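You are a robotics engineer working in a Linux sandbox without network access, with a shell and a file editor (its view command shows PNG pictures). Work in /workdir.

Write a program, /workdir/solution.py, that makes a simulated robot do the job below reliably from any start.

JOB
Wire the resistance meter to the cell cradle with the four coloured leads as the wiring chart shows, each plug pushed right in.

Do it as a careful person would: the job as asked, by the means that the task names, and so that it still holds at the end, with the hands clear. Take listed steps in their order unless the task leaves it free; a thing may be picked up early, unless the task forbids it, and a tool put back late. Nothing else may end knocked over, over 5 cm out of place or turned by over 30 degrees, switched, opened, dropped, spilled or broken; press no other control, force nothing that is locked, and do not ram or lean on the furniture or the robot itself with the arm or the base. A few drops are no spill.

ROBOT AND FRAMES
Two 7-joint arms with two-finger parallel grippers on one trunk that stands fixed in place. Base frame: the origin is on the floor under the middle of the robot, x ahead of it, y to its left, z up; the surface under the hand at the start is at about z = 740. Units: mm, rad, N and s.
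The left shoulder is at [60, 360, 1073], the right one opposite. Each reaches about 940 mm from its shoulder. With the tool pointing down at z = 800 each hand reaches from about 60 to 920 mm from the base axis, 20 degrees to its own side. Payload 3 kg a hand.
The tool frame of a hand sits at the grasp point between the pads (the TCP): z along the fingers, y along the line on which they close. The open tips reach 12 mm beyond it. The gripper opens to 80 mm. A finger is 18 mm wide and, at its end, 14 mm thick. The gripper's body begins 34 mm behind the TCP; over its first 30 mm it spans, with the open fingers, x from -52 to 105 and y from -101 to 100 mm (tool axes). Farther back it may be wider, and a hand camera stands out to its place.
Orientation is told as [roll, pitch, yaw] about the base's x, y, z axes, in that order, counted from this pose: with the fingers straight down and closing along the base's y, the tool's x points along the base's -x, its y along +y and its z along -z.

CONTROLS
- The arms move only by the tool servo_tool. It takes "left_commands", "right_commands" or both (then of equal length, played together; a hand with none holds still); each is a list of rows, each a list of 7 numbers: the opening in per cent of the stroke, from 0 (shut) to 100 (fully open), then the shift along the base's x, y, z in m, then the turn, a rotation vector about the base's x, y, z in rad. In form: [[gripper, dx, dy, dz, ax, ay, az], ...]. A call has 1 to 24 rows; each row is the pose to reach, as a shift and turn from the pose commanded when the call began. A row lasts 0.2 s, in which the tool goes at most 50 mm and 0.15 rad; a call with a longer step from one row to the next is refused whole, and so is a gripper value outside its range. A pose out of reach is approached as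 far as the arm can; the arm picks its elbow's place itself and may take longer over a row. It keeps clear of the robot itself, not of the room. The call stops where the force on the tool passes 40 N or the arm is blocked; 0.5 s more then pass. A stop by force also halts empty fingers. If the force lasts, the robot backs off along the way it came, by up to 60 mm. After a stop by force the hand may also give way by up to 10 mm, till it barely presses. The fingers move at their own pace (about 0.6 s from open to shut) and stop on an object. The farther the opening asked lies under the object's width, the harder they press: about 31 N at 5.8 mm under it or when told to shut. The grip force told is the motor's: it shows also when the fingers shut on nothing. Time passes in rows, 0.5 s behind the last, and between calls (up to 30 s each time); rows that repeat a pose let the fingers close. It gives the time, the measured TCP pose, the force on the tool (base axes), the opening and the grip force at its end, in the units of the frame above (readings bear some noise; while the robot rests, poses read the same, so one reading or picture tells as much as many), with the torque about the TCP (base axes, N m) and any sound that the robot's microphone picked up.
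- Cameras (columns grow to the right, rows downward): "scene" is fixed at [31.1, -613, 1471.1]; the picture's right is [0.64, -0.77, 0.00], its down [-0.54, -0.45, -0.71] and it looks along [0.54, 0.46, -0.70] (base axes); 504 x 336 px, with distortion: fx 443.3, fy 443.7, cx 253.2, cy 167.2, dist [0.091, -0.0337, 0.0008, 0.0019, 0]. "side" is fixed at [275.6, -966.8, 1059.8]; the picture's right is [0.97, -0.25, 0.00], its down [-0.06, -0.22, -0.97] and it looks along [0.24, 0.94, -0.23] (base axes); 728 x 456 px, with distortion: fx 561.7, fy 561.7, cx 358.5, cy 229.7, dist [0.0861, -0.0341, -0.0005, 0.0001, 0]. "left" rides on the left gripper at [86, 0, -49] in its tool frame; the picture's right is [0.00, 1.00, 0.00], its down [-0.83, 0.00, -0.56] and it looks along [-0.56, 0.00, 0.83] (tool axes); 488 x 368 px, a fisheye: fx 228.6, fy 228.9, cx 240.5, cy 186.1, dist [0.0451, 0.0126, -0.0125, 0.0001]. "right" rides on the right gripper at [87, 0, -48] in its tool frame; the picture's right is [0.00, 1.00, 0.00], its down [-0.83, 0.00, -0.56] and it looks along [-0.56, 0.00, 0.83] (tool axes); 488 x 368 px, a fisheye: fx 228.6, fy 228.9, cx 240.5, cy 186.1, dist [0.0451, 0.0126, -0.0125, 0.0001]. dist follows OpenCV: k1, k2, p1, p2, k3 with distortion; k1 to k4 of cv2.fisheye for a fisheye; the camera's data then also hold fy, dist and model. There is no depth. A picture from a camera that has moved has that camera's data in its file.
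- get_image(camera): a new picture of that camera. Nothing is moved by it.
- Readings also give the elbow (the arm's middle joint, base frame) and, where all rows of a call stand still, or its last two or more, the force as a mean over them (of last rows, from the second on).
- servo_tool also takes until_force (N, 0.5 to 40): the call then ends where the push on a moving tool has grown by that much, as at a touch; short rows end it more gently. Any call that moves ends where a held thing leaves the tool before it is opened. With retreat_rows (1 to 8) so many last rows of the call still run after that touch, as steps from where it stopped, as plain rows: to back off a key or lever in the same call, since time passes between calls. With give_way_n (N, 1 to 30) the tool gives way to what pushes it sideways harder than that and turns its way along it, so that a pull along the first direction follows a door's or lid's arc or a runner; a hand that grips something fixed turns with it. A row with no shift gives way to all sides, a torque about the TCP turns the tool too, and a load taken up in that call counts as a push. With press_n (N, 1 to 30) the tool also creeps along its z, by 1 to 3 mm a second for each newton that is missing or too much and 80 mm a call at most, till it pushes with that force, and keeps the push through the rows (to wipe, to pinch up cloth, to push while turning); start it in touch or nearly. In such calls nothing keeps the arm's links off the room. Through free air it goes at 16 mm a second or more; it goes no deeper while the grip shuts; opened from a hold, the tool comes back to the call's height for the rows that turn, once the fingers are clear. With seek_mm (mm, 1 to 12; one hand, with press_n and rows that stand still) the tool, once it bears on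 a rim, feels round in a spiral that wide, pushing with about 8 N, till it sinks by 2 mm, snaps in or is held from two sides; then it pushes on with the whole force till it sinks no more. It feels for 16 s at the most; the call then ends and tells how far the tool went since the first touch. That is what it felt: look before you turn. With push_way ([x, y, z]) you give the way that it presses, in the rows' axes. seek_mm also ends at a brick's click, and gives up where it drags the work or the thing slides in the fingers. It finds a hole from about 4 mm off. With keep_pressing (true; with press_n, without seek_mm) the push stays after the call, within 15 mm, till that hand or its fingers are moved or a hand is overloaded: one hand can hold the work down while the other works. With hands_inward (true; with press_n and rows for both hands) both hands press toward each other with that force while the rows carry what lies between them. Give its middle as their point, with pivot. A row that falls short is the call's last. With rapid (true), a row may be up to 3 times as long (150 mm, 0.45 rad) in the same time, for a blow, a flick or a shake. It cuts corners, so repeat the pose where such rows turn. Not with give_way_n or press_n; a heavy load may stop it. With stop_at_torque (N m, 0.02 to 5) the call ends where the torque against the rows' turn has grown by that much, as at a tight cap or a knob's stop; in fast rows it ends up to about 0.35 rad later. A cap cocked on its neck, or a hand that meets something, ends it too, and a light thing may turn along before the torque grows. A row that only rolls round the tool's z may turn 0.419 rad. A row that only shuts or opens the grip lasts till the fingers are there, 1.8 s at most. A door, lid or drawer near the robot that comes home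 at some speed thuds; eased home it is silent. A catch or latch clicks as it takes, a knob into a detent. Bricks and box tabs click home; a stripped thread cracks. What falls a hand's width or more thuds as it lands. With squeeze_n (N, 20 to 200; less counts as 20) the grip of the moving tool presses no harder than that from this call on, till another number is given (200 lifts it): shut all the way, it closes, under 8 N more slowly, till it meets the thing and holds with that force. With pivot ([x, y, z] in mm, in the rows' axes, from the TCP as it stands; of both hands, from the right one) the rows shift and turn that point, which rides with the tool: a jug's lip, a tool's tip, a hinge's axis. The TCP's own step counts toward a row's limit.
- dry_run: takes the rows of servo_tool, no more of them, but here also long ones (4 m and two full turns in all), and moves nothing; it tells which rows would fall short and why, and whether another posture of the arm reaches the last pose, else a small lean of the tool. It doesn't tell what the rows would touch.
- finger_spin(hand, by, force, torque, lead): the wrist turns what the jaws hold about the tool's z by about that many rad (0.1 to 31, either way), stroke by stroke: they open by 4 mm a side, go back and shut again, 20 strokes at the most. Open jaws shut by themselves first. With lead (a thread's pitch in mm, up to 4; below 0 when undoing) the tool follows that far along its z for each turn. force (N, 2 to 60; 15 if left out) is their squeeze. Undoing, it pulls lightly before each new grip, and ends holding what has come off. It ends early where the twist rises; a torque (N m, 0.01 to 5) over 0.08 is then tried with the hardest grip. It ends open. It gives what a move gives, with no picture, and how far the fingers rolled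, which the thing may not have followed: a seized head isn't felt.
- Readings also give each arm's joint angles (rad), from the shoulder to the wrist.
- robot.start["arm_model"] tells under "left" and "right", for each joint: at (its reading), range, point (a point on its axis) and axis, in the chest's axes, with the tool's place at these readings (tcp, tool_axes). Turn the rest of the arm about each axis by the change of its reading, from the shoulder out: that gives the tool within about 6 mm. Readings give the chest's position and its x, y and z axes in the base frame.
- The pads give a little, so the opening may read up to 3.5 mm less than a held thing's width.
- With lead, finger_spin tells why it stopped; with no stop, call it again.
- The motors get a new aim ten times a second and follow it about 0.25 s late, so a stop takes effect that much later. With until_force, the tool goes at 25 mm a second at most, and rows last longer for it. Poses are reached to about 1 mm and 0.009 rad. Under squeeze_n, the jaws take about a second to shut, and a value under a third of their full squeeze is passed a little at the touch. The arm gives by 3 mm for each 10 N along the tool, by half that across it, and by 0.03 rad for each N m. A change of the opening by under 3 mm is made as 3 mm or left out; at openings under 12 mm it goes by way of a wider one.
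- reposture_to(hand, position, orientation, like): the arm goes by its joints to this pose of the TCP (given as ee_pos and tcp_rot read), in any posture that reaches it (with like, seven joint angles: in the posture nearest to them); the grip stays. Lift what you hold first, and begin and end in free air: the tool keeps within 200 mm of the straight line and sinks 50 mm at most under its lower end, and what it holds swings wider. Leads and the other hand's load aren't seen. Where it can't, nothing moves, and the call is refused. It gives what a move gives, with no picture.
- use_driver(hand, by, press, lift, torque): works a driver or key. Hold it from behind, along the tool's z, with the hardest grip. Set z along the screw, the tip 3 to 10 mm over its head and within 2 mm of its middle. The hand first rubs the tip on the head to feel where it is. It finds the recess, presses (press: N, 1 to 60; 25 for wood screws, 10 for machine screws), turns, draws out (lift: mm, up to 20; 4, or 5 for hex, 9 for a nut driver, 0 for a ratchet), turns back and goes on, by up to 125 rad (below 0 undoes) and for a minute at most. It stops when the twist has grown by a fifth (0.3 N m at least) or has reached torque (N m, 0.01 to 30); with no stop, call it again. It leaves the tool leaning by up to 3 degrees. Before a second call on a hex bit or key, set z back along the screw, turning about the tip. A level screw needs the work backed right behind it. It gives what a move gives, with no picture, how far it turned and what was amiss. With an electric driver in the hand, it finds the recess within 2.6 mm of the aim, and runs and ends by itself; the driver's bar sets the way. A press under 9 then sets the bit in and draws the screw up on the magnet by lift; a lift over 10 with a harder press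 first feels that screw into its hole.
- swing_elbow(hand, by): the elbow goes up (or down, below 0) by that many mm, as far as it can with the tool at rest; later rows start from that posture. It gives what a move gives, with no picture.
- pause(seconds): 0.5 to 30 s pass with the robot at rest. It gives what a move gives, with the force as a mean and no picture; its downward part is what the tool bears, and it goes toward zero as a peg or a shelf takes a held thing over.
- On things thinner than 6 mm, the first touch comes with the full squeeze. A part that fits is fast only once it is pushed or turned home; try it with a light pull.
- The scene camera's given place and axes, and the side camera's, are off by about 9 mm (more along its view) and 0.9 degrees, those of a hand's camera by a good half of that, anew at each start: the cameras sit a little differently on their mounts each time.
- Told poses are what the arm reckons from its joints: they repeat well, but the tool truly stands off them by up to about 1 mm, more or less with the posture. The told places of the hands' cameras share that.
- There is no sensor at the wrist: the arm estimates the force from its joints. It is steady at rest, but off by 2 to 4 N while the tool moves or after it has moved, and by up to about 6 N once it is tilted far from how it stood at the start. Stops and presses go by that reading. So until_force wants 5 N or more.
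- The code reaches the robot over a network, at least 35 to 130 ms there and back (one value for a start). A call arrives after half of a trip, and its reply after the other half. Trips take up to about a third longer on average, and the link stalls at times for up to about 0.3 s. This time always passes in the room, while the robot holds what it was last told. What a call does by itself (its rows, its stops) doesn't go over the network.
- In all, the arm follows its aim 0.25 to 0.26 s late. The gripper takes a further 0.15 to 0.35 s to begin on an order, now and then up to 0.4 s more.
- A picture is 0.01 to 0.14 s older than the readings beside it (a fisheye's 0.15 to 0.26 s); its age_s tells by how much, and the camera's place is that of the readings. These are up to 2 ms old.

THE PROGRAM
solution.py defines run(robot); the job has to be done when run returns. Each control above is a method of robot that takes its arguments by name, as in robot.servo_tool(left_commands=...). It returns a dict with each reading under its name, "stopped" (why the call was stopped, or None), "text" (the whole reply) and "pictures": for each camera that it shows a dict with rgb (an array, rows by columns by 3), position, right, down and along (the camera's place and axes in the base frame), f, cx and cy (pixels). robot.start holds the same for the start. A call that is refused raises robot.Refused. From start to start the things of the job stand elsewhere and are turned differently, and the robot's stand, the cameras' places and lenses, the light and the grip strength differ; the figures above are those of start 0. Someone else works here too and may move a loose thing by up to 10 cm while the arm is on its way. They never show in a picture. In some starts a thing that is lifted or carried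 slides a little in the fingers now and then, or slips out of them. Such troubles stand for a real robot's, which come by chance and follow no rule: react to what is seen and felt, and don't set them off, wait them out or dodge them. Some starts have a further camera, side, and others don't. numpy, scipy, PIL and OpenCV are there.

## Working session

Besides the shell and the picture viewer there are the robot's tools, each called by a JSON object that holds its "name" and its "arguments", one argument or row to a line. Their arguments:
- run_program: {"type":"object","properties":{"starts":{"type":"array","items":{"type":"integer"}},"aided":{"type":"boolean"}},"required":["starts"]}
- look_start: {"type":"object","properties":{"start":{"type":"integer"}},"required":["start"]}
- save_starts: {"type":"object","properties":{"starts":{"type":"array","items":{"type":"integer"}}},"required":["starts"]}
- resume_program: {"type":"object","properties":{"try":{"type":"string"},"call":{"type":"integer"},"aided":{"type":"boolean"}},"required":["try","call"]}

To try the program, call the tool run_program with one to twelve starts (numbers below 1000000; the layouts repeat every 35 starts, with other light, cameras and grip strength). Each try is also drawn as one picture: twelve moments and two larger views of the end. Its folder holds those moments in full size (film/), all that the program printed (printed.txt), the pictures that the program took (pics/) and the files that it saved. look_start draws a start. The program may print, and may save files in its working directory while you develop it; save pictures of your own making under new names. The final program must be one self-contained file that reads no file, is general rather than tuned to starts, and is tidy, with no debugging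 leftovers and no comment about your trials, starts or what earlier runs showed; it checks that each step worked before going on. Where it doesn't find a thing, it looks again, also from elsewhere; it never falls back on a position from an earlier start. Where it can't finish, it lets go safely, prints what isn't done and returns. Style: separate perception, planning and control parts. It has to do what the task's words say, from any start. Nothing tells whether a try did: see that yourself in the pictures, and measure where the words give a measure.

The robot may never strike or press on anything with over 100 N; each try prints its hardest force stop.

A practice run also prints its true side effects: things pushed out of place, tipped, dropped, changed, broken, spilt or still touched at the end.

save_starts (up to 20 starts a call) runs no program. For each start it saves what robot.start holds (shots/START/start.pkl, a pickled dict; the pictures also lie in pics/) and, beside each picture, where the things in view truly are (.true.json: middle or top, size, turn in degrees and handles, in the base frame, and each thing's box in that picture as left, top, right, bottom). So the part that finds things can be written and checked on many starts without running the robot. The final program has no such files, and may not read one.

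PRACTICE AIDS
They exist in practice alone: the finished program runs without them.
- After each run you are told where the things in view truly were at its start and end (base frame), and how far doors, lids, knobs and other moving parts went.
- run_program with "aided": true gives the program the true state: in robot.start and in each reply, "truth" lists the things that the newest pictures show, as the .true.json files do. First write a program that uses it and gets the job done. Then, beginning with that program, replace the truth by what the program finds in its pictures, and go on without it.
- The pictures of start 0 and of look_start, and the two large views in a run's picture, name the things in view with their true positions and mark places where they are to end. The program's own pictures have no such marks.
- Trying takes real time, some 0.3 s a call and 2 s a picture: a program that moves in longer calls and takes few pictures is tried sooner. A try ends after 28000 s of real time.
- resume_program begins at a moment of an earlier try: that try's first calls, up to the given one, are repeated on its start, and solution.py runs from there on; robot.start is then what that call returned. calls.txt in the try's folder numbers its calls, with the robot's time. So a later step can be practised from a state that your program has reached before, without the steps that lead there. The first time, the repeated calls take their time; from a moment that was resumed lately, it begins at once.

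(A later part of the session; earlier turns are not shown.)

View /workdir/v/a.png

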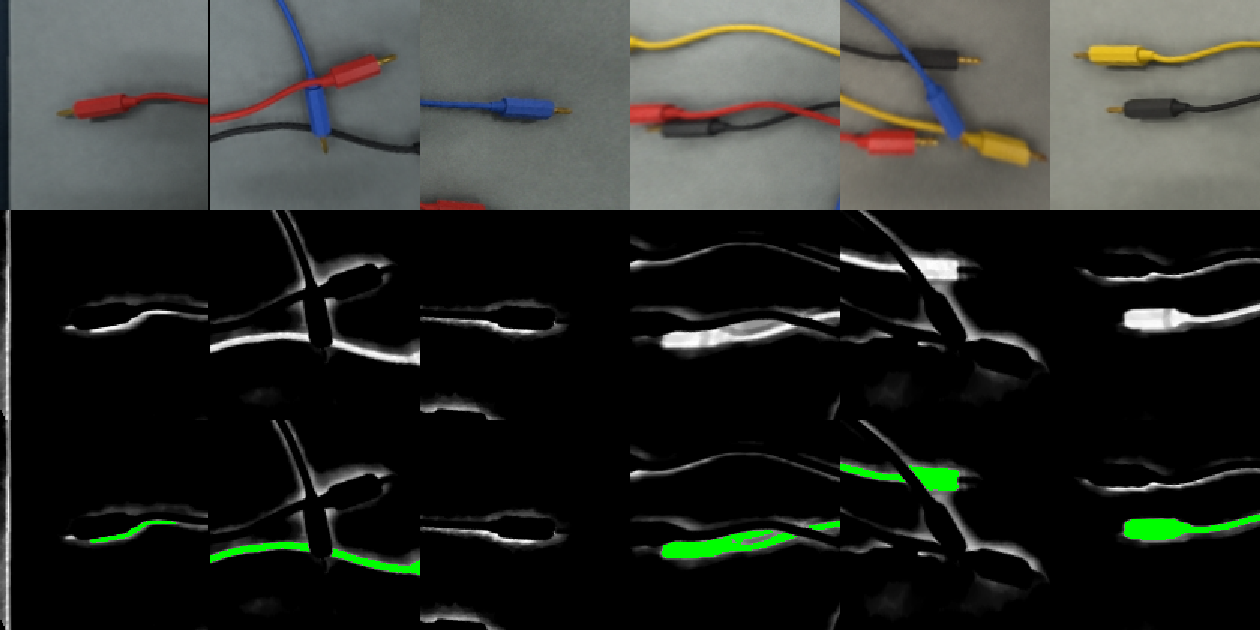

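```bash
cd /workdir && ls && wc -l src/*.py && cat src/a_head.py src/c_things.py
```

```text
__pycache__
at.py
brief.py
build.sh
crop.py
dev.py
devtail.py
exp_head.py
exp_survey.py
lib.py
logs.py
mont.py
pics
replan.py
runs
shots
showlog.py
solution.py
src
src_v1
start0
surv.py
t1.py
t10.py
t11.py
t12.py
t13.py
t14.py
t15.py
t16.py
t17.py
t18.py
t19.py
t2.py
t20.py
t21.py
t22.py
t3.py
t4.py
t5.py
t6.py
t7.py
t8.py
t9.py
truth.py
v
x0.pkl
  260 src/a_head.py
  157 src/b_calib.py
  265 src/c_things.py
  288 src/d_plan.py
  128 src/f_arm.py
  323 src/g_job.py
 1421 total
"""Wire the resistance meter to the cell cradle with four leads, as the wiring chart shows.

Parts: geometry, perception, planning, control, and the job that ties them together.
Units are mm, rad and N in the base frame unless a name or a comment says otherwise.
"""
import itertools
from contextlib import suppress
from dataclasses import dataclass, field, replace

import cv2
import numpy as np
from scipy import ndimage
from scipy.optimize import least_squares, minimize
from scipy.spatial.transform import Rotation

COLOURS = ("red", "yellow", "blue", "black")
HANDS = ("right", "left")
UP = np.array([0.0, 0.0, 1.0])

# The bench and the equipment.
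BENCH_Z = 740.0
SOCKET_Z = BENCH_Z + 34.0
SOCKET_PITCH = 38.0
BOX_HALF_WIDTH, BOX_DEPTH, BOXES_APART = 89.0, 100.0, 256.0
BOX_HEIGHT = {"meter": 76.0, "cradle": 64.0}
FRAME_Z, FRAME_HALF, FRAME_BEHIND_FACE = BENCH_Z + 63.0, (35.0, 53.0), 47.0
BENCH_SPAN_X, BENCH_SPAN_Y = (-292.0, 60.0), (-209.0, 540.0)  # from the cradle's sockets
CHART_BEHIND_FACE, CHART_TILT = 117.0, 0.466

# A plug, along its axis from its middle toward the pin.
BOOT_END, BODY_REAR, BODY_FRONT, PIN_TIP = -27.0, -19.0, 11.0, 27.0
BODY_RADIUS, BOOT_RADIUS, PIN_RADIUS, CORD_RADIUS = 6.3, 3.8, 2.0, 2.5
GRIP_ON_BODY = -5.0
PLUG_Z = BENCH_Z + 6.5
LEAD_LENGTH = 480.0

# The gripper, in its tool frame.
TOOL_DOWN = np.diag([-1.0, 1.0, -1.0])
STROKE = 80.0
FINGER_TIP, FINGER_HALF_WIDTH, FINGER_THICK = 12.0, 9.0, 14.0
PAD_NEAR, PAD_FAR, PAD_THICK, PAD_TIP, PAD_ROOT = 9.5, -9.5, 9.3, 9.0, -5.4
HAND_BLOCKS = (((-22.0, 22.0), (-101.0, 101.0), (-50.0, -34.0)),
               ((-30.0, 30.0), (-101.0, 101.0), (-95.0, -52.0)),
               ((-53.0, -25.0), (-21.0, 21.0), (-85.0, -41.0)),
               ((74.0, 114.0), (-16.0, 16.0), (-85.0, -40.0)))

# The arms.
SHOULDERS = {"right": np.array([60.0, -360.0, 1073.0]), "left": np.array([60.0, 360.0, 1073.0])}
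WRIST_BEHIND_TCP, WRIST_OFFSET, ARM_SPAN = 207.0, 88.0, 702.0


# ======================================================================= geometry

def unit(v):
    v = np.asarray(v, float)
    return v / np.linalg.norm(v, axis=-1, keepdims=True)


def wrap(angle):
    return (angle + np.pi) % (2 * np.pi) - np.pi


def level(heading):
    """The horizontal unit vector of a heading."""
    return np.array([np.cos(heading), np.sin(heading), 0.0])


def heading_of(v):
    return float(np.arctan2(v[1], v[0]))


@dataclass
class Pose:
    """A tool pose: the TCP and [roll, pitch, yaw], with the yaw not wrapped."""
    p: np.ndarray
    rpy: np.ndarray

    def __post_init__(self):
        self.p, self.rpy = np.array(self.p, float), np.array(self.rpy, float)

    @property
    def R(self):
        return Rotation.from_euler("xyz", self.rpy).as_matrix() @ TOOL_DOWN

    def to_base(self, points):
        return np.asarray(points, float) @ self.R.T + self.p

    def to_tool(self, points):
        return (np.asarray(points, float) - self.p) @ self.R

    def shifted(self, by):
        return Pose(self.p + by, self.rpy)

    def at_height(self, z):
        return Pose([self.p[0], self.p[1], z], self.rpy)

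    def toward(self, other, share):
        return Pose(self.p + (other.p - self.p) * share, self.rpy + (other.rpy - self.rpy) * share)


def leaning(p, yaw, lean):
    """The pose at p whose fingers lean toward the heading `yaw`, the camera being behind them."""
    return Pose(p, [0.0, -lean, yaw])


@dataclass
class Box:
    """The meter or the cradle: the middle of its row of sockets and the heading into them."""
    name: str
    middle: np.ndarray
    yaw: float

    @property
    def inward(self):
        return level(self.yaw)

    @property
    def left(self):
        return level(self.yaw + np.pi / 2)

    def socket(self, index):
        """Sockets are counted from the left, as on the chart."""
        return self.middle + self.left * SOCKET_PITCH * (1.5 - index)

    def distance(self, points):
        """From points to the housing; below zero inside it."""
        d = np.asarray(points, float) - self.middle
        out = np.stack([np.abs(d @ self.inward - BOX_DEPTH / 2) - BOX_DEPTH / 2,
                        np.abs(d @ self.left) - BOX_HALF_WIDTH,
                        np.asarray(points)[..., 2] - BENCH_Z - BOX_HEIGHT[self.name]], -1)
        return np.linalg.norm(np.maximum(out, 0), axis=-1) + np.minimum(out.max(-1), 0)


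@dataclass
class Plug:
    """A level plug: its middle, the heading of its pin, and how sure the sighting is."""
    colour: str
    middle: np.ndarray
    heading: float
    score: float = 0.0

    @property
    def axis(self):
        return level(self.heading)

    def along(self, distance):
        return self.middle + np.multiply.outer(distance, self.axis)

    def rims(self, start, end, radius):
        """Points round both ends of a cylinder on the plug's axis."""
        side = level(self.heading + np.pi / 2)
        turn = np.arange(16)[:, None] * np.pi / 8
        ring = radius * (np.cos(turn) * side + np.sin(turn) * UP)
        return np.vstack([self.along(start) + ring, self.along(end) + ring])


@dataclass
class Hold:
    """A place where a lead can be taken, with the lead's heading there: on a plug's body, or on the cord."""
    colour: str
    point: np.ndarray
    heading: float
    plug: Plug = None

    @classmethod
    def on(cls, plug):
        return cls(plug.colour, plug.along(GRIP_ON_BODY), plug.heading, plug)

    @property
    def radius(self):
        return BODY_RADIUS if self.plug else CORD_RADIUS


class View:
    """A picture with its lens and its place; a hand camera's also knows the tool's pose."""

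    def __init__(self, picture, tool=None, opening=None):
        self.rgb = np.asarray(picture["rgb"], np.float32)
        self.focal = np.array([picture["f"], picture.get("fy", picture["f"])], float)
        self.centre = np.array([picture["cx"], picture["cy"]], float)
        self.dist = np.array(picture.get("dist", np.zeros(5)), float)
        self.fisheye = picture.get("model") == "fisheye"
        self.p = np.array(picture["position"], float)
        axes = np.array([picture["right"], picture["down"], picture["along"]], float).T
        self.R = Rotation.from_matrix(axes).as_matrix()
        self.tool, self.opening = tool, opening

    def mount(self, mount):
        """Place the camera by its mount: position and rotation vector in the tool frame."""
        self.p = self.tool.to_base(mount[:3])
        self.R = self.tool.R @ Rotation.from_rotvec(mount[3:]).as_matrix()
        return self

    def told_mount(self):
        return np.r_[self.tool.to_tool(self.p), Rotation.from_matrix(self.tool.R.T @ self.R).as_rotvec()]

    def project(self, points):
        q = (np.asarray(points, float) - self.p) @ self.R
        k = self.dist
        if self.fisheye:
            r = np.hypot(q[..., 0], q[..., 1]) + 1e-9
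            angle = np.minimum(np.arctan2(r, q[..., 2]), 1.45)
            a2 = angle * angle
            bent = angle * (1 + a2 * (k[0] + a2 * (k[1] + a2 * (k[2] + a2 * k[3]))))
            xy = q[..., :2] * (bent / r)[..., None]
        else:
            a, b = (np.clip(q[..., i] / np.maximum(q[..., 2], 1.0), -1.2, 1.2) for i in (0, 1))
            r2 = a * a + b * b
            gain = 1 + r2 * (k[0] + r2 * (k[1] + r2 * k[4]))
            xy = np.stack([a * gain + 2 * k[2] * a * b + k[3] * (r2 + 2 * a * a),
                           b * gain + k[2] * (r2 + 2 * b * b) + 2 * k[3] * a * b], -1)
        return xy * self.focal + self.centre

    def shows(self, points):
        """Which points lie in the picture and aren't hidden by the camera's own gripper."""
        points = np.asarray(points, float)
        uv = self.project(points)
        height, width = self.rgb.shape[:2]
        seen = (uv > 2).all(-1) & (uv[..., 0] < width - 3) & (uv[..., 1] < height - 3)
        if self.fisheye:
            seen &= np.linalg.norm((uv - self.centre) / self.focal, axis=-1) < 1.12
        if self.tool is not None:
            eye = self.tool.to_tool(self.p)
            ray = self.tool.to_tool(points) - eye
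            for x in (11.0, 0.0, -11.0):
                share = (x - eye[0]) / np.minimum(ray[..., 0], -1e-6)
                side = np.abs(eye[1] + share * ray[..., 1]) - self.opening / 2
                z = eye[2] + share * ray[..., 2]
                finger = (z < PAD_TIP + 2) & (side > -2) & (side < 17 + np.clip(PAD_ROOT + 2 - z, 0, 14))
                seen &= ~((share < 1) & (finger | (z < -27)))
        return seen

    def rays(self, uv):
        """The directions, in the base frame, in which pixels of a fisheye look."""
        xy = (np.asarray(uv, float) - self.centre) / self.focal
        bent = np.linalg.norm(xy, axis=-1, keepdims=True) + 1e-9
        angle, k = bent, self.dist
        for _ in range(6):
            a2 = np.minimum(angle * angle, 2.0)
            angle = bent / (1 + a2 * (k[0] + a2 * (k[1] + a2 * (k[2] + a2 * k[3]))))
        return np.concatenate([xy / bent * np.sin(angle), np.cos(angle)], -1) @ self.R.T

    def look_up(self, points, image=None):
        return sample(self.rgb if image is None else image, self.project(points))


def sample(image, uv):
    """Bilinear samples of an image at pixel places of any shape."""
    flat = np.asarray(uv, np.float32).reshape(-1, 2)
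    padded = np.zeros((-(-len(flat) // 1024) * 1024, 2), np.float32)
    padded[:len(flat)] = flat
    out = cv2.remap(image, padded.reshape(-1, 1024, 2), None, cv2.INTER_LINEAR, borderMode=cv2.BORDER_REPLICATE)
    return out.reshape((-1,) + image.shape[2:])[:len(flat)].reshape(np.shape(uv)[:-1] + image.shape[2:])


def grid(x_range, y_range, z, step):
    """Points of a level plane; rows run along x and columns along y."""
    x, y = np.meshgrid(np.arange(*x_range, step), np.arange(*y_range, step), indexing="ij")
    return np.stack([x, y, np.full_like(x, z)], -1).astype(float)


# ----------------------------------------------------------------------- colours

def tints(view, backdrop, width):
    """For each lead colour and for brass, a picture of how much each pixel has it, from 0 to 1.

    backdrop holds points of a colourless surface; things up to `width` pixels wide can be black.
    """
    white = np.median(view.look_up(backdrop[view.shows(backdrop)]), 0) + 1.0
    rgb = cv2.GaussianBlur(view.rgb, (0, 0), 0.6) / white.astype(np.float32)
    r, g, b = np.moveaxis(rgb, -1, 0)
    value = rgb.max(-1)
    scale = 0.5 * value + 0.25
    around = cv2.medianBlur(np.clip(value * 128, 0, 255).astype(np.uint8), int(1.5 * width) * 2 + 1) / 128.0
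    around = np.clip(around, 0.55, 1.25)
    colourless = np.clip(2.0 - 5.0 * (value - rgb.min(-1)) / scale, 0, 1)
    maps = {"red": (r - g - 0.4 * np.abs(g - b)) / scale / 0.8,
            "yellow": (g - b - 0.3 * np.abs(r - g)) / scale / 0.65,
            "blue": (b - g - 0.7 * np.maximum(g - r, 0)) / scale / 0.42,
            "black": (0.92 - value / around) / 0.42 * colourless,
            "brass": (0.5 * (r + g) - b - 0.5 * np.abs(r - g)) / scale / 0.35}
    maps = {name: np.clip(image, 0, None).astype(np.float32) for name, image in maps.items()}
    size = int(0.3 * width) * 2 + 1
    disc = cv2.getStructuringElement(cv2.MORPH_ELLIPSE, (size, size))
    coloured = np.maximum(np.maximum(maps["red"], maps["yellow"]), maps["blue"])
    maps["black"] = cv2.morphologyEx(maps["black"], cv2.MORPH_CLOSE, disc) * np.clip(1.3 - 2 * coloured, 0, 1)
    return {name: image / np.maximum(cv2.dilate(image, disc), 1.0) for name, image in maps.items()}


def disc_mean(image, radius):
    steps = np.arange(-int(radius), int(radius) + 1)
    disc = (np.hypot(steps[:, None], steps) <= radius).astype(np.float32)
    return cv2.filter2D(image.astype(np.float32), -1, disc / disc.sum(), borderType=cv2.BORDER_CONSTANT)


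def peaks(image, apart, floor):
    """Indices of the local maxima over a floor, the highest first."""
    image, found = image.copy(), []
    while image.max() > floor and len(found) < 24:
        at = np.unravel_index(image.argmax(), image.shape)
        found.append(at)
        image[tuple(slice(max(i - apart, 0), i + apart + 1) for i in at)] = floor
    return found


# ----------------------------------------------------------------------- the chart

def read_chart(view, boxes):
    """{colour: {box name: socket index}} from the chart's two rows of coloured dots, or None."""
    cradle = boxes["cradle"]
    foot = (cradle.middle + boxes["meter"].middle) / 2 + cradle.inward * CHART_BEHIND_FACE
    foot[2] = BENCH_Z
    rising = UP * np.cos(CHART_TILT) + cradle.inward * np.sin(CHART_TILT)
    plane = (foot + np.arange(90.0, 360.0)[:, None, None] * rising
             + np.arange(230.0, -230.0, -1)[None, :, None] * cradle.left)
    maps, shown = tints(view, plane[40:-60:4, 120:-120:4], 40), view.shows(plane)
    dots = {}
    for colour in COLOURS:
        flat = view.look_up(plane, maps[colour]) * shown
        dots[colour] = disc_mean(flat, 6.5) - 0.7 * disc_mean(flat, 16.0)
    ends = {colour: sorted(peaks(dots[colour], 60, 0.4)[:2]) for colour in COLOURS if colour != "black"}
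    if any(len(pair) < 2 for pair in ends.values()):
        return None
    wiring = {colour: {} for colour in COLOURS}
    for end, name in enumerate(("cradle", "meter")):
        row = {colour: pair[end] for colour, pair in ends.items()}
        heights, places = np.array(list(row.values())).T
        line = np.polyval(np.polyfit(places, heights, 1), np.arange(plane.shape[1]))
        on_line = np.abs(np.arange(plane.shape[0])[:, None] - line) < 5
        black = peaks(dots["black"] * on_line, 30, 0.35)
        if not black or np.abs(line[places] - heights).max() > 6:
            return None
        row["black"] = black[0]
        order = sorted(row, key=lambda colour: row[colour][1])
        gaps = np.diff([row[colour][1] for colour in order])
        if gaps.min() < 0.8 * gaps.max():
            return None
        for index, colour in enumerate(order):
            wiring[colour][name] = index
    return wiring


# ----------------------------------------------------------------------- plugs and cords

class BenchView:
    """A picture of the bench, flattened at the plugs' height, with its tints."""

    def __init__(self, view, boxes):
        self.view = view
        x, y = np.round(boxes["cradle"].middle[:2])
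        self.plane = grid(x + np.array(BENCH_SPAN_X), y + np.array(BENCH_SPAN_Y), PLUG_Z, 1.0)
        height = view.p[2] - PLUG_Z
        self.slant = np.linalg.norm(self.plane[..., :2] - view.p[:2], axis=-1) / height
        self.shown = view.shows(self.plane) & (self.slant < 1.25)
        for box in boxes.values():
            for lift in (0.0, 0.5, 1.0):
                share = lift * (BOX_HEIGHT[box.name] - 6.0) / height
                self.shown &= box.distance(self.plane + (view.p - self.plane) * share) > 0.5
        backdrop = self.plane[::6, ::6][self.shown[::6, ::6]]
        self.tints = tints(view, backdrop, 2 * BODY_RADIUS * view.focal[0] / height)
        self.flat = {name: view.look_up(self.plane, image) * self.shown for name, image in self.tints.items()}

    def at(self, image, points):
        return sample(image, (points[..., :2] - self.plane[0, 0, :2])[..., ::-1])

    def find_plugs(self, colour):
        thick = disc_mean(self.flat[colour], 5.5)
        found = [self.match_plug(colour, self.plane[at]) for at in peaks(thick, 12, 0.6)]
        return distinct([plug for plug in found if plug.score > 0.4])

    def match_plug(self, colour, near):
        """The best fit of a plug's outline close to a place."""
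        headings = np.arange(-np.pi, np.pi, np.pi / 30)
        axes = np.stack([np.stack([level(h), level(h + np.pi / 2)]) for h in headings])
        shifts = np.array(list(itertools.product(np.arange(-7.0, 16, 2), (-3.0, -1.5, 0.0, 1.5, 3.0))))

        def read(name, along, across):
            spots = shifts[:, None] + np.array(list(itertools.product(along, across)), float)
            return self.at(self.flat[name], near + np.einsum("spi,hij->hspj", spots, axes))

        slices = [read(colour, np.linspace(-16.5, 8.5, 8), (across,)) for across in (-4.4, 0, 4.4)]
        body = np.sort(np.min(slices, 0), -1)[..., 1:].mean(-1)
        flanks = read(colour, np.linspace(-16, 8, 5), (-9.5, 9.5)).mean(-1)
        shoulders = read(colour, (-25, 14.5), (-6, 6)).mean(-1)
        boot = read(colour, (-22, -26, -30, -34), (0,)).mean(-1)
        ahead = read(colour, (31, 35) if colour == "yellow" else (16, 21, 26, 31), (0,)).mean(-1)
        pin = read("brass", (15, 19, 23), (0,)).mean(-1)
        score = 1.2 * body - 0.4 - 0.6 * flanks - 0.4 * shoulders + 0.25 * (boot - ahead) + 0.25 * pin
        h, s = np.unravel_index(score.argmax(), score.shape)
        return Plug(colour, near + shifts[s] @ axes[h], headings[h], score=float(score[h, s]))


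def distinct(plugs):
    """The sightings without their weaker doubles, the surest first."""
    kept = []
    for plug in sorted(plugs, key=lambda plug: -plug.score):
        apart = [np.linalg.norm(plug.along(np.array([-14.0, -4, 6]))[:, None] - other.along(np.array([-14.0, -4, 6])),
                                axis=-1).min() for other in kept]
        if min(apart, default=np.inf) > 10.0:
            kept.append(plug)
    return kept


@dataclass
class Bench:
    """What lies on the bench: the loose plugs, and maps of the leads and of bulky things."""
    plane: np.ndarray
    plugs: dict
    leads: dict
    bulky: np.ndarray

    def cells(self, points):
        index = np.round(np.asarray(points)[..., :2] - self.plane[0, 0, :2]).astype(int)
        return tuple(np.clip(index[..., i], 0, self.plane.shape[i] - 1) for i in (0, 1))

    def lies_on_top(self, colour):
        """Whether a lead shows unbroken from plug to plug."""
        pieces = ndimage.label(self.leads[colour], np.ones((3, 3)))[0]
        ends = [pieces[self.cells(plug.along(-4.0))] for plug in self.plugs[colour]]
        return len(ends) == 2 and ends[0] == ends[1] > 0

    def room(self, colours):
        """For each place, how far it is from the nearest of these leads."""
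        taken = np.any([self.leads[colour] for colour in colours], 0)
        return ndimage.distance_transform_edt(~taken) if taken.any() else np.full(self.bulky.shape, 999.0)

    def cord_holds(self, colour):
        """Holds along a lead's cord, wherever it shows as a thin, straight stretch."""
        points, holds = self.plane[self.leads[colour]], []
        for seed in points[::7]:
            stretch = points[np.linalg.norm(points - seed, axis=1) < 13.0]
            middle = stretch.mean(0) - (BODY_RADIUS - CORD_RADIUS) * UP
            if len(stretch) < 30 or any(np.linalg.norm(hold.point - middle) < 10.0 for hold in holds):
                continue
            spreads, axes = np.linalg.eigh(np.cov(stretch[:, :2].T))
            if spreads[0] < 5.0 and spreads[1] > 35.0:
                holds.append(Hold(colour, middle, heading_of(axes[:, 1])))
        return holds


def map_bench(bench_views, seated):
    """Merge pictures of the bench; seated holds the plugs that sit in sockets."""
    best = np.argmin([np.where(seen.shown, seen.slant, np.inf) for seen in bench_views], 0)
    merged = {name: np.choose(best, [seen.flat[name] for seen in bench_views]) for name in COLOURS + ("brass",)}
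    leads = {}
    for colour in COLOURS:
        pieces, count = ndimage.label(merged[colour] > 0.55, np.ones((3, 3)))
        sure = ndimage.sum(merged[colour] > 0.85, pieces, np.arange(count + 1))
        leads[colour] = (sure > 50)[pieces] & (pieces > 0)
    bulky = disc_mean(np.maximum(merged["red"], merged["brass"]) > 0.5, 11.0) > 0.95
    bulky = ndimage.distance_transform_edt(~bulky) - 11.0 if bulky.any() else np.full(bulky.shape, 999.0)
    plugs = {}
    for colour in COLOURS:
        sitting = [plug for plug in seated if plug.colour == colour]
        sightings = [plug for seen in bench_views for plug in seen.find_plugs(colour)
                     if not any(hides(other, plug, seen.view) for other in sitting)]
        plugs[colour] = distinct(sightings)[:2 - len(sitting)]
    return Bench(bench_views[0].plane, plugs, leads, bulky)


def hides(plug, other, view):
    """Whether two plugs lie in the same line of sight."""
    sights = unit(np.array([plug.middle, other.middle]) - view.p)
    return np.linalg.norm(sights[0] - sights[1]) * np.linalg.norm(other.middle - view.p) < 18.0


class Outline:
    """Rates poses of a plug by how its silhouette fits a picture."""
    ZOOM = 4

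    def __init__(self, view, maps, plug, margin=8.0):
        self.view = view
        near = view.project(plug.rims(BOOT_END - margin, PIN_TIP + margin, BODY_RADIUS + margin))
        self.low = np.floor(near.min(0))
        size = np.clip(np.ceil(near.max(0)) - self.low, 4, 260).astype(int) * self.ZOOM
        uv = self.low + np.stack(np.meshgrid(np.arange(size[0]), np.arange(size[1])), -1) / self.ZOOM
        rays = view.rays(uv[::self.ZOOM, ::self.ZOOM])
        depth = np.clip((plug.middle[2] - view.p[2]) / np.minimum(rays[..., 2], -0.05), 20.0, 400.0)
        shown = np.kron(view.shows(view.p + rays * depth[..., None]), np.ones((self.ZOOM, self.ZOOM), np.float32))
        self.coat, self.pin = ((2 * sample(maps[name], uv) - 1) * shown for name in (plug.colour, "brass"))
        self.per_mm2 = (self.ZOOM * view.focal[0] / np.linalg.norm(plug.middle - view.p)) ** 2

    def draw(self, plug):
        """A picture of the plug: 1 where its pin shows and 2 where its coat does."""
        labels = np.zeros(self.coat.shape, np.uint8)
        for label, part in ((1, (BODY_FRONT, PIN_TIP - 0.5, PIN_RADIUS)), (2, (BOOT_END, BODY_REAR, BOOT_RADIUS)),
                            (2, (BODY_REAR, BODY_FRONT, BODY_RADIUS))):
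            corners = np.round((self.view.project(plug.rims(*part)) - self.low) * self.ZOOM * 16).astype(np.int32)
            cv2.fillConvexPoly(labels, cv2.convexHull(corners), label, shift=4)
        return labels

    def fit(self, plug):
        """The area, in square mm, that speaks for the pose less that which speaks against it."""
        labels = self.draw(plug)
        return float(self.coat[labels == 2].sum() + self.pin[labels == 1].sum()) / self.per_mm2


def refine_plug(outline, plug):
    """Fit the place and the heading of a lying plug to its silhouette."""
    def moved(x):
        middle = plug.middle + x[0] * plug.axis + x[1] * level(plug.heading + np.pi / 2)
        return Plug(plug.colour, middle, plug.heading + 0.05 * x[2])

    def cost(x):
        return np.sum((x / [4.0, 3.0, 4.0]) ** 2) - outline.fit(moved(x))

    x = np.zeros(3)
    for size in (3.0, 1.2):
        options = {"initial_simplex": np.vstack([x, x + size * np.eye(3)]), "xatol": 0.1, "fatol": 0.2, "maxfev": 250}
        x = minimize(cost, x, method="Nelder-Mead", options=options).x
    return moved(x)


def standing_out(view, maps, plug):
    """How far a plug stands out from its place at home in a socket, by its rear edge; None if it isn't there."""
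    side, step = level(plug.heading + np.pi / 2), 0.5
    along = np.arange(BODY_REAR + 5.0, BODY_REAR - 22.0, -step)
    plane = plug.along(along)[:, None] + np.arange(-9.0, 9.1, step)[:, None] * side
    widths = view.look_up(plane, maps[plug.colour]).sum(1) * step
    body = np.median(widths[:8])
    if body < 1.3 * BODY_RADIUS:
        return None
    length = np.minimum.accumulate(np.clip((widths / body - 0.6) / 0.35, 0, 1)).sum() * step
    sight = plug.along(BODY_REAR) - view.p
    return float(length - 5.0 - 0.6 * BODY_RADIUS * abs(sight @ plug.axis / sight[2]))
```

```bash
cd /workdir && cat src/d_plan.py
```

```text
# ======================================================================= planning

TRAVEL_Z = BENCH_Z + 112.0
PARKED = {"right": leaning([420.0, -480.0, 1050.0], 0.0, 0.0), "left": leaning([400.0, 400.0, 1080.0], 0.0, 0.0)}


def block_points(x, y, z, step=8.0):
    """Points on the faces of a block."""
    axes = [np.linspace(low, high, int(np.ceil((high - low) / step)) + 1) for low, high in (x, y, z)]
    points = np.stack(np.meshgrid(*axes, indexing="ij"), -1).reshape(-1, 3)
    return points[((points == [x[0], y[0], z[0]]) | (points == [x[1], y[1], z[1]])).any(1)]


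HAND_POINTS = np.vstack([block_points(*block) for block in HAND_BLOCKS])


def finger_points(opening, tips_only=False):
    inner, width = opening / 2, (-FINGER_HALF_WIDTH, FINGER_HALF_WIDTH)
    points = block_points(width, (inner, inner + FINGER_THICK), (FINGER_TIP - 3, FINGER_TIP), 3.0)
    if not tips_only:
        points = np.vstack([points, block_points(width, (inner, inner + FINGER_THICK), (-8.0, 8.0)),
                            block_points(width, (inner, inner + 2 * FINGER_THICK), (-34.0, -12.0))])
    return np.vstack([points, points * [1, -1, 1]])


def reach_left(hand, pose):
    """By how much the arm could stretch further at this pose."""
    fingers = pose.R[:, 2]
    to_shoulder = SHOULDERS[hand] - (pose.p - WRIST_BEHIND_TCP * fingers)
    axial = to_shoulder @ fingers
    return ARM_SPAN - np.hypot(axial, np.linalg.norm(to_shoulder - axial * fingers) - WRIST_OFFSET)


def wrist_yaw(hand, p, heading):
    """The heading as a yaw that the wrist can turn to at p, or None."""
    bearing, mirror = heading_of(p - SHOULDERS[hand]), 1.0 if hand == "right" else -1.0
    turn = wrap(mirror * (heading - bearing) - 0.78) + 0.78
    return bearing + mirror * turn if -1.9 < turn < 3.4 else None


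@dataclass
class Work:
    """The state of the job: the boxes, the chart's wiring, the sockets filled and the bench as last seen."""
    boxes: dict
    wiring: dict = None
    filled: set = field(default_factory=set)
    bench: Bench = None
    failures: list = field(default_factory=list)

    def socket(self, colour, name):
        return self.boxes[name].socket(self.wiring[colour][name])

    def seated_plug(self, colour, name):
        box = self.boxes[name]
        return Plug(colour, self.socket(colour, name) - BODY_FRONT * box.inward, box.yaw)

    def seated_plugs(self):
        return [self.seated_plug(*end) for end in sorted(self.filled)]

    def empty_boxes(self, colour):
        return [name for name in sorted(self.boxes) if (colour, name) not in self.filled]

    def tether(self, colour):
        """The socket by which a lead is fast, or None."""
        return next((self.socket(colour, name) for name in self.boxes if (colour, name) in self.filled), None)

    def place(self, x, y, z=PLUG_Z):
        """A point given from the middle of the cradle's sockets."""
        return np.r_[self.boxes["cradle"].middle[:2] + [x, y], z]

    def clearance(self, pose, opening):
        """The least distance of the hand from the boxes, the seated plugs, bulky things and the bench."""
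        points = pose.to_base(np.vstack([HAND_POINTS, finger_points(opening)]))
        gaps = [box.distance(points).min() for box in self.boxes.values()]
        for plug in self.seated_plugs():
            offset = points - plug.middle
            nearest = np.clip(offset @ plug.axis, BOOT_END - 10, BODY_FRONT)[:, None] * plug.axis
            gaps.append(np.linalg.norm(offset - nearest, axis=1).min() - BODY_RADIUS)
        gaps.append(np.maximum(self.bench.bulky[self.bench.cells(points)] - 22.0, points[:, 2] - BENCH_Z - 62.0).min())
        gaps.append(points[:len(HAND_POINTS), 2].min() - BENCH_Z - 8.0)
        return min(gaps)


@dataclass
class Grasp:
    """A way to take a lead. One that is `ready` holds a plug so that it can go straight into a socket."""
    hand: str
    hold: Hold
    pose: Pose
    opening: float
    ready: bool
    cost: float


@dataclass
class Step:
    """Take a lead, then put its plug into a box or lay it at a spot; on the way, maybe draw its tail clear."""
    grasp: Grasp
    box: str = None
    spot: np.ndarray = None
    tail_pull: np.ndarray = None


# ----------------------------------------------------------------------- grasps

# Grasps that only serve to move a lead: hand, turn from the lead's heading, lean, cost.
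MOVING_GRASPS = (("right", 0.0, 0.2, 6.0), ("right", 0.0, -0.45, 6.0), ("right", np.pi, 0.0, 7.0),
                 ("right", np.pi, 0.3, 7.0), ("right", np.pi, -0.45, 7.0), ("left", 0.0, 0.1, 8.0),
                 ("left", 0.0, -0.45, 8.5), ("left", np.pi, 0.2, 9.0), ("left", np.pi, -0.45, 9.0))
SKEWS = (0.0, -0.2, 0.2, -0.4, 0.4, -0.55, 0.55)
RISKY = 15.0


def grip_pose(point, yaw, lean):
    """The pose that holds something at a point just over the bench, with the finger tips just off the bench."""
    z = BENCH_Z + 0.7 + FINGER_TIP * np.cos(lean) + FINGER_HALF_WIDTH * abs(np.sin(lean))
    return leaning(point - (z - point[2]) * np.tan(lean) * level(yaw), yaw, lean).at_height(z)


def plugging_lean(work, colour, name):
    """The least lean with which the right arm gets to a socket with ease."""
    box = work.boxes[name]
    at = work.socket(colour, name) - 16.0 * box.inward + 8.0 * UP
    return next((lean for lean in (0.2, 0.25) if reach_left("right", leaning(at, box.yaw, lean)) > 18), 0.3)


def crowding(work, bench, hold, yaw, opening):
    """What it costs that other plugs and cords lie where the fingers come down and shut."""
    axes = np.array([level(yaw), level(yaw + np.pi / 2)]).T

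    def gaps(points, half_span):
        beyond = np.abs((points - hold.point) @ axes) - [FINGER_HALF_WIDTH + 1.0, half_span]
        return np.linalg.norm(np.maximum(beyond, 0), axis=-1)

    span = opening / 2 + FINGER_THICK
    along = np.arange(BODY_REAR + 3.0, PIN_TIP, 3.0)
    radii = np.where(along < BODY_FRONT - 2.0, BODY_RADIUS, PIN_RADIUS)
    for plug in itertools.chain(*bench.plugs.values()):
        own = hold.plug and plug.colour == hold.colour and np.linalg.norm(plug.middle - hold.plug.middle) < 12
        if not own and (gaps(plug.along(along), span) - radii).min() < 1.0:
            return np.inf
    cost = 0.0
    for colour in set(COLOURS) - {hold.colour}:
        points = bench.plane[bench.leads[colour]]
        points = points[np.linalg.norm(points - hold.point, axis=1) < 60.0]
        if hold.plug:
            points = points[np.linalg.norm(points - hold.plug.along(BODY_FRONT + 9.0), axis=1) > 9.5]
        if work.tether(colour) is not None and np.sum(gaps(points, span) < 9.0) > 5:
            cost += RISKY
        cost += 8.0 * (np.sum(gaps(points, opening / 2) == 0) > 5) + 2.5 * (np.sum(gaps(points, span) < 1.0) > 5)
    return cost


def plan_grasp(work, hold, lean=None, crowded=True):
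    """The cheapest grasp at a hold, or None. With the lean that a plug's socket asks for, it may be a ready one."""
    ready = (("right", 0.0, lean, 0.0), ("right", 0.0, 0.3, 0.3)) if lean else ()
    failed = [grasp for grasp in work.failures if np.linalg.norm(grasp.hold.point - hold.point) < 15.0]
    best = None
    for (hand, turn, tilt, price), skew in itertools.product(ready + MOVING_GRASPS, SKEWS):
        cost = price + 3 * abs(skew) + 2.5 * len(failed)
        yaw = wrist_yaw(hand, hold.point, hold.heading + turn + skew)
        if yaw is None or (best and best.cost <= cost):
            continue
        pose, opening = grip_pose(hold.point, yaw, tilt), 2 * hold.radius + 8.4 + 22.0 * abs(skew)
        if min(reach_left(hand, pose), reach_left(hand, pose.at_height(TRAVEL_Z))) < 0:
            continue
        gap = work.clearance(pose, opening)
        if gap < 3.0:
            continue
        cost += 0.15 * max(9.0 - gap, 0) + (crowding(work, work.bench, hold, yaw, opening) if crowded else 0.0)
        cost += sum(2.0 for grasp in failed if grasp.hand == hand and np.abs(grasp.pose.rpy - pose.rpy).max() < 0.1)
        if cost < (best.cost if best else np.inf):
            best = Grasp(hand, hold, pose, opening, price < 1, cost)
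    return best


def plan_cord_grasp(work, colour, toward, worth):
    """The cheapest grasp on a lead's cord, headed toward a point; worth(point) tells a place's own cost."""
    best, tether = None, work.tether(colour)
    for hold in sorted(work.bench.cord_holds(colour), key=lambda hold: worth(hold.point)):
        if not np.isfinite(worth(hold.point)) or (best and best.cost <= worth(hold.point) + 6.0):
            break
        if tether is not None and np.linalg.norm(hold.point - tether) < 140.0:
            continue
        hold.heading += np.pi * (level(hold.heading) @ (toward - hold.point) < 0)
        grasp = plan_grasp(work, hold)
        if grasp is not None:
            grasp.cost += worth(hold.point)
            best = grasp if best is None or grasp.cost < best.cost else best
    return best


def lies_well(work, plug):
    """Whether a plug will be easy to take even after its cord has tugged at it."""
    tugged = Plug(plug.colour, plug.along(-45.0), plug.heading)
    grasps = [plan_grasp(work, Hold.on(p), 0.2, crowded=False) for p in (plug, tugged)]
    return all(grasp is not None and grasp.ready and grasp.cost < 2.5 for grasp in grasps)


# ----------------------------------------------------------------------- steps

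def free_spot(work, plug, near=None):
    """A place close to a plug, or to `near`, where that plug would lie clear and be easy to take again."""
    bench, others = work.bench, [colour for colour in COLOURS if colour != plug.colour]
    fast = [colour for colour in others if work.tether(colour) is not None]
    room = np.minimum(bench.room(others), bench.room(fast) - 15.0) if fast else bench.room(others)
    spots = grid((-250.0, -129.0), (-160.0, 400.0), 0.0, 5.0).reshape(-1, 3) + work.place(0, 0)
    outline = spots[:, None] + np.arange(-25.0, 26, 10)[:, None] * plug.axis
    cost = np.linalg.norm(spots - (plug.middle if near is None else near), axis=1)
    cost += 14.0 * np.clip(28.0 - room[bench.cells(outline)].min(1), 0, None)
    for other in itertools.chain(*(bench.plugs[colour] for colour in others)):
        cost += 3.0 * np.clip(75.0 - np.linalg.norm(spots - other.middle, axis=1), 0, None)
    cost += 10.0 * np.clip(np.linalg.norm((spots - SHOULDERS["right"])[:, :2], axis=1) - 745.0, 0, None)
    if work.tether(plug.colour) is not None:
        cost += 10.0 * np.clip(np.linalg.norm(spots - work.tether(plug.colour), axis=1) - 0.8 * LEAD_LENGTH, 0, None)
    return spots[cost.argmin()]


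def plan_tail_pull(work, tail):
    """Where to hold a lead up so that its other plug is drawn clear of the boxes."""
    middle = work.place(0, 128.0)
    near = np.array([tail.middle[0], np.clip(tail.middle[1], middle[1] - 230, middle[1] + 210), PLUG_Z])
    side = np.sign(tail.middle[1] - middle[1])
    spot = free_spot(work, Plug(tail.colour, tail.middle, 0.6 * side), near)
    top = spot + 40.0 * unit(spot - tail.middle + 1e-6) + [0.0, 35.0 * side, LEAD_LENGTH - 50.0]
    return np.clip(top, work.place(-250.0, -160.0), work.place(-130.0, 420.0, top[2]))


def plan_plug(work, plug, name, tail):
    """The step that gets a plug into a box, or else to where it can be taken for that; or None."""
    grasp = plan_grasp(work, Hold.on(plug), plugging_lean(work, plug.colour, name))
    if grasp is None or grasp.cost > 8.0:
        def worth(point):
            distance = np.linalg.norm(point - plug.middle)
            return 1.0 + 0.025 * distance if distance < 190.0 else np.inf
        grasps = [grasp, plan_cord_grasp(work, plug.colour, plug.middle, worth)]
        grasp = min((grasp for grasp in grasps if grasp), key=lambda grasp: grasp.cost, default=None)
    if grasp is None:
        return None
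    if not grasp.ready:
        return Step(grasp, spot=grasp.hold.point + free_spot(work, plug) - plug.middle)
    pull = plan_tail_pull(work, tail) if tail and not lies_well(work, tail) else None
    return Step(grasp, box=name, tail_pull=pull)


def plan_search(work, colour):
    """The step that draws a lead toward the middle of the bench, to bring a plug that doesn't show into view."""
    middle = work.place(-170.0, 128.0)
    ends = [plug.middle for plug in work.bench.plugs[colour] + work.seated_plugs() if plug.colour == colour]

    def worth(point):
        return max(8.0 - 0.02 * np.linalg.norm(point - (ends[0] if ends else middle)), 0.0)
    grasp = plan_cord_grasp(work, colour, middle, worth)
    if grasp is None:
        return None
    return Step(grasp, spot=grasp.hold.point + 90.0 * unit((middle - grasp.hold.point) * [1, 1, 0] + 1e-6))


def plan_lead(work, colour):
    """The next step for one lead, or None."""
    plugs = sorted(work.bench.plugs[colour], key=lambda plug: plug.middle[1])
    empty = sorted(work.empty_boxes(colour), key=lambda name: work.boxes[name].middle[1])
    if not plugs:
        return plan_search(work, colour)
    if len(plugs) < len(empty):
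        empty = [min(empty, key=lambda name: np.linalg.norm(work.socket(colour, name) - plugs[0].middle))]
    tails = plugs[::-1] if len(plugs) == 2 else [None]
    steps = [plan_plug(work, plug, name, tail) for plug, name, tail in zip(plugs, empty, tails)]
    return min((step for step in steps if step), default=None,
               key=lambda step: step.grasp.cost + 2.0 * (step.tail_pull is not None) + 0.3 * (step.box == "meter"))


def plan_step(work):
    """Finish a lead that is begun; else take the one closest to the boxes, which then sweeps no other along."""
    def urgency(colour):
        lead = work.bench.plane[work.bench.leads[colour]]
        nearness = lead[:, 0].mean() + 20.0 * work.bench.lies_on_top(colour) if len(lead) else 0.0
        return work.tether(colour) is not None, nearness

    risky = []
    for colour in sorted(filter(work.empty_boxes, COLOURS), key=urgency, reverse=True):
        step = plan_lead(work, colour)
        if step and step.grasp.cost < RISKY:
            return step
        risky += [step] if step else []
    return min(risky, key=lambda step: step.grasp.cost, default=None)
```

```bash
cd /workdir && cat src/f_arm.py devtail.py build.sh
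```

```text
# ======================================================================= control

class Setback(Exception):
    """A step didn't work; the job looks afresh and goes on."""


class Stopped(Setback):
    """A move met resistance, or what was held left the fingers."""


class Arm:
    """One arm with its gripper and its camera."""

    def __init__(self, rig, hand):
        self.rig, self.hand = rig, hand
        self.yaw = 0.0
        self.grip = min(100.0, 100.0 * self.opening / STROKE)
        self.told_mount = self.mount = View(rig.start_pictures[hand], self.pose, self.opening).told_mount()

    def reading(self, name):
        return self.rig.readings[f"{self.hand}_{name}"]

    @property
    def pose(self):
        roll, pitch, yaw = self.reading("tcp_rot")
        return Pose(self.reading("ee_pos"), [roll, pitch, self.yaw + wrap(yaw - self.yaw)])

    @property
    def opening(self):
        return float(self.reading("grip_width"))

    def holds(self, hold):
        """Whether the shut fingers have the plug's body, or the cord, between them."""
        least, most = (8.5, 15.0) if hold.plug else (1.0, 7.5)
        return self.grip == 0 and least < self.opening < most

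    def look(self):
        picture = self.rig.call("get_image", camera=self.hand)["pictures"][self.hand]
        return View(picture, self.pose, self.opening).mount(self.mount)

    def play(self, shifts, turns=None, **options):
        """Send rows: shifts in mm and turns as rotation vectors, from the pose last commanded."""
        turns = np.zeros((len(shifts), 3)) if turns is None else turns
        rows = [[float(value) for value in (self.grip, *np.divide(shift, 1000), *turn)]
                for shift, turn in zip(shifts, turns)]
        return self.rig.call("servo_tool", **{f"{self.hand}_commands": rows}, **options)

    def follow(self, waypoints, step=40.0, limit=None):
        """Go through the waypoints in straight lines; with a force limit, slowly and only up to that force."""
        poses, last = [], self.pose
        for target in waypoints:
            count = max(np.linalg.norm(target.p - last.p) / step, np.linalg.norm(target.rpy - last.rpy) / 0.13)
            count = int(np.ceil(count + 1e-6))
            poses += [last.toward(target, (i + 1) / count) for i in range(count)]
            last = target
        for part in np.array_split(np.array(poses, object), -(-len(poses) // 22)):
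            now, part = self.pose, [*part, part[-1]]
            reply = self.play([pose.p - now.p for pose in part],
                              [Rotation.from_matrix(pose.R @ now.R.T).as_rotvec() for pose in part],
                              **({"until_force": limit} if limit else {}))
            yaw = self.reading("tcp_rot")[2]
            self.yaw = min((pose.rpy[2] for pose in [now] + part), key=lambda planned: abs(wrap(planned - yaw)))
            if reply["stopped"]:
                raise Stopped(f"the {self.hand} arm {reply['stopped']}")
            if np.linalg.norm(self.pose.p - part[-1].p) > 8 or np.abs(self.pose.rpy - part[-1].rpy).max() > 0.08:
                raise Setback(f"the {self.hand} arm fell short")

    def travel(self, target):
        """Go to a pose by way of a height at which the hand clears everything on the bench."""
        now = self.pose
        way = [now.at_height(max(now.p[2], TRAVEL_Z)), target.at_height(max(target.p[2], TRAVEL_Z)), target]
        self.follow([pose for pose, last in zip(way, [now] + way)
                     if pose is target or np.abs(np.r_[pose.p - last.p, pose.rpy - last.rpy]).max() > 0.1])

    def settle(self, target):
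        """Take out what is left of the way to a pose that is all but reached."""
        for _ in range(3):
            if np.linalg.norm(self.pose.p - target.p) < 0.7 and np.abs(self.pose.rpy - target.rpy).max() < 0.012:
                return
            self.follow([target])

    def shift(self, by, step=20.0, **options):
        """Move by an amount, wherever a push or a touch has left the tool."""
        count = int(np.clip(np.ceil(np.linalg.norm(by) / step), 1, 22))
        return self.play([by * min(i + 1, count) / count for i in range(count + 1)], **options)

    def creep(self, by, limit):
        """Shift the tool slowly till the force has grown by the limit."""
        self.shift(by, 4.0, until_force=limit)

    def seek(self, way, force, radius):
        """Push along a way and feel round for a hole; tell whether the tool sank into one."""
        reply = self.play(np.zeros((3, 3)), press_n=force, seek_mm=radius, push_way=way.tolist())
        note("   seek:", [l[-25:] for l in reply["text"].split("\n") if "first touch" in l], str(reply["stopped"])[28:110] if "sank and bears" not in str(reply["stopped"]) else "")
        return "sank" in str(reply["stopped"])

    def press(self, way, force, shifts):
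        """Push along a way while going through some shifts across it."""
        self.play(shifts, press_n=force, push_way=way.tolist())

    def set_opening(self, opening):
        """The fingers will go there during the next move."""
        self.grip = 100.0 * opening / STROKE

    def open_to(self, opening):
        self.set_opening(opening)
        self.play(np.zeros((2, 3)))


class Rig:
    """The robot with its newest readings and a count of the snaps that it has heard."""

    def __init__(self, robot):
        self.robot, self.readings = robot, dict(robot.start)
        self.start_pictures = robot.start["pictures"]
        self.snaps = 0
        self.arms = {hand: Arm(self, hand) for hand in HANDS}

    def call(self, control, **arguments):
        try:
            reply = getattr(self.robot, control)(**arguments)
        except self.robot.Refused as refusal:
            raise Setback(f"{control} was refused: {refusal}") from refusal
        self.readings.update(reply)
        self.snaps += "snap" in str(reply.get("heard"))
        if reply.get("heard"): note(" heard", reply["heard"])
        return reply


# ---- dev logging
import pickle as _pk
def note(*a):
    print(*[np.round(x, 2) if isinstance(x, (np.ndarray, float)) else x for x in a])
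np.set_printoptions(suppress=True)
class _Spy:
    def __init__(s, robot):
        s._r = robot; s.start = robot.start; s.Refused = robot.Refused; s.log = [('start', {}, robot.start)]
    def __getattr__(s, name):
        f = getattr(s._r, name)
        def g(**kw):
            r = f(**kw); s.log.append((name, kw, r)); return r
        return g
_run = run
def run(robot):
    global SPY
    SPY = _Spy(robot)
    import contextlib, io
    buf = io.StringIO()
    try:
        with contextlib.redirect_stdout(buf): _run(SPY)
    finally:
        _pk.dump(SPY.log, open('log.pkl', 'wb')); open('notes.txt', 'w').write(buf.getvalue())
#!/bin/bash
cd /workdir; cat src/*.py devtail.py > solution.py; python -m py_compile solution.py
```

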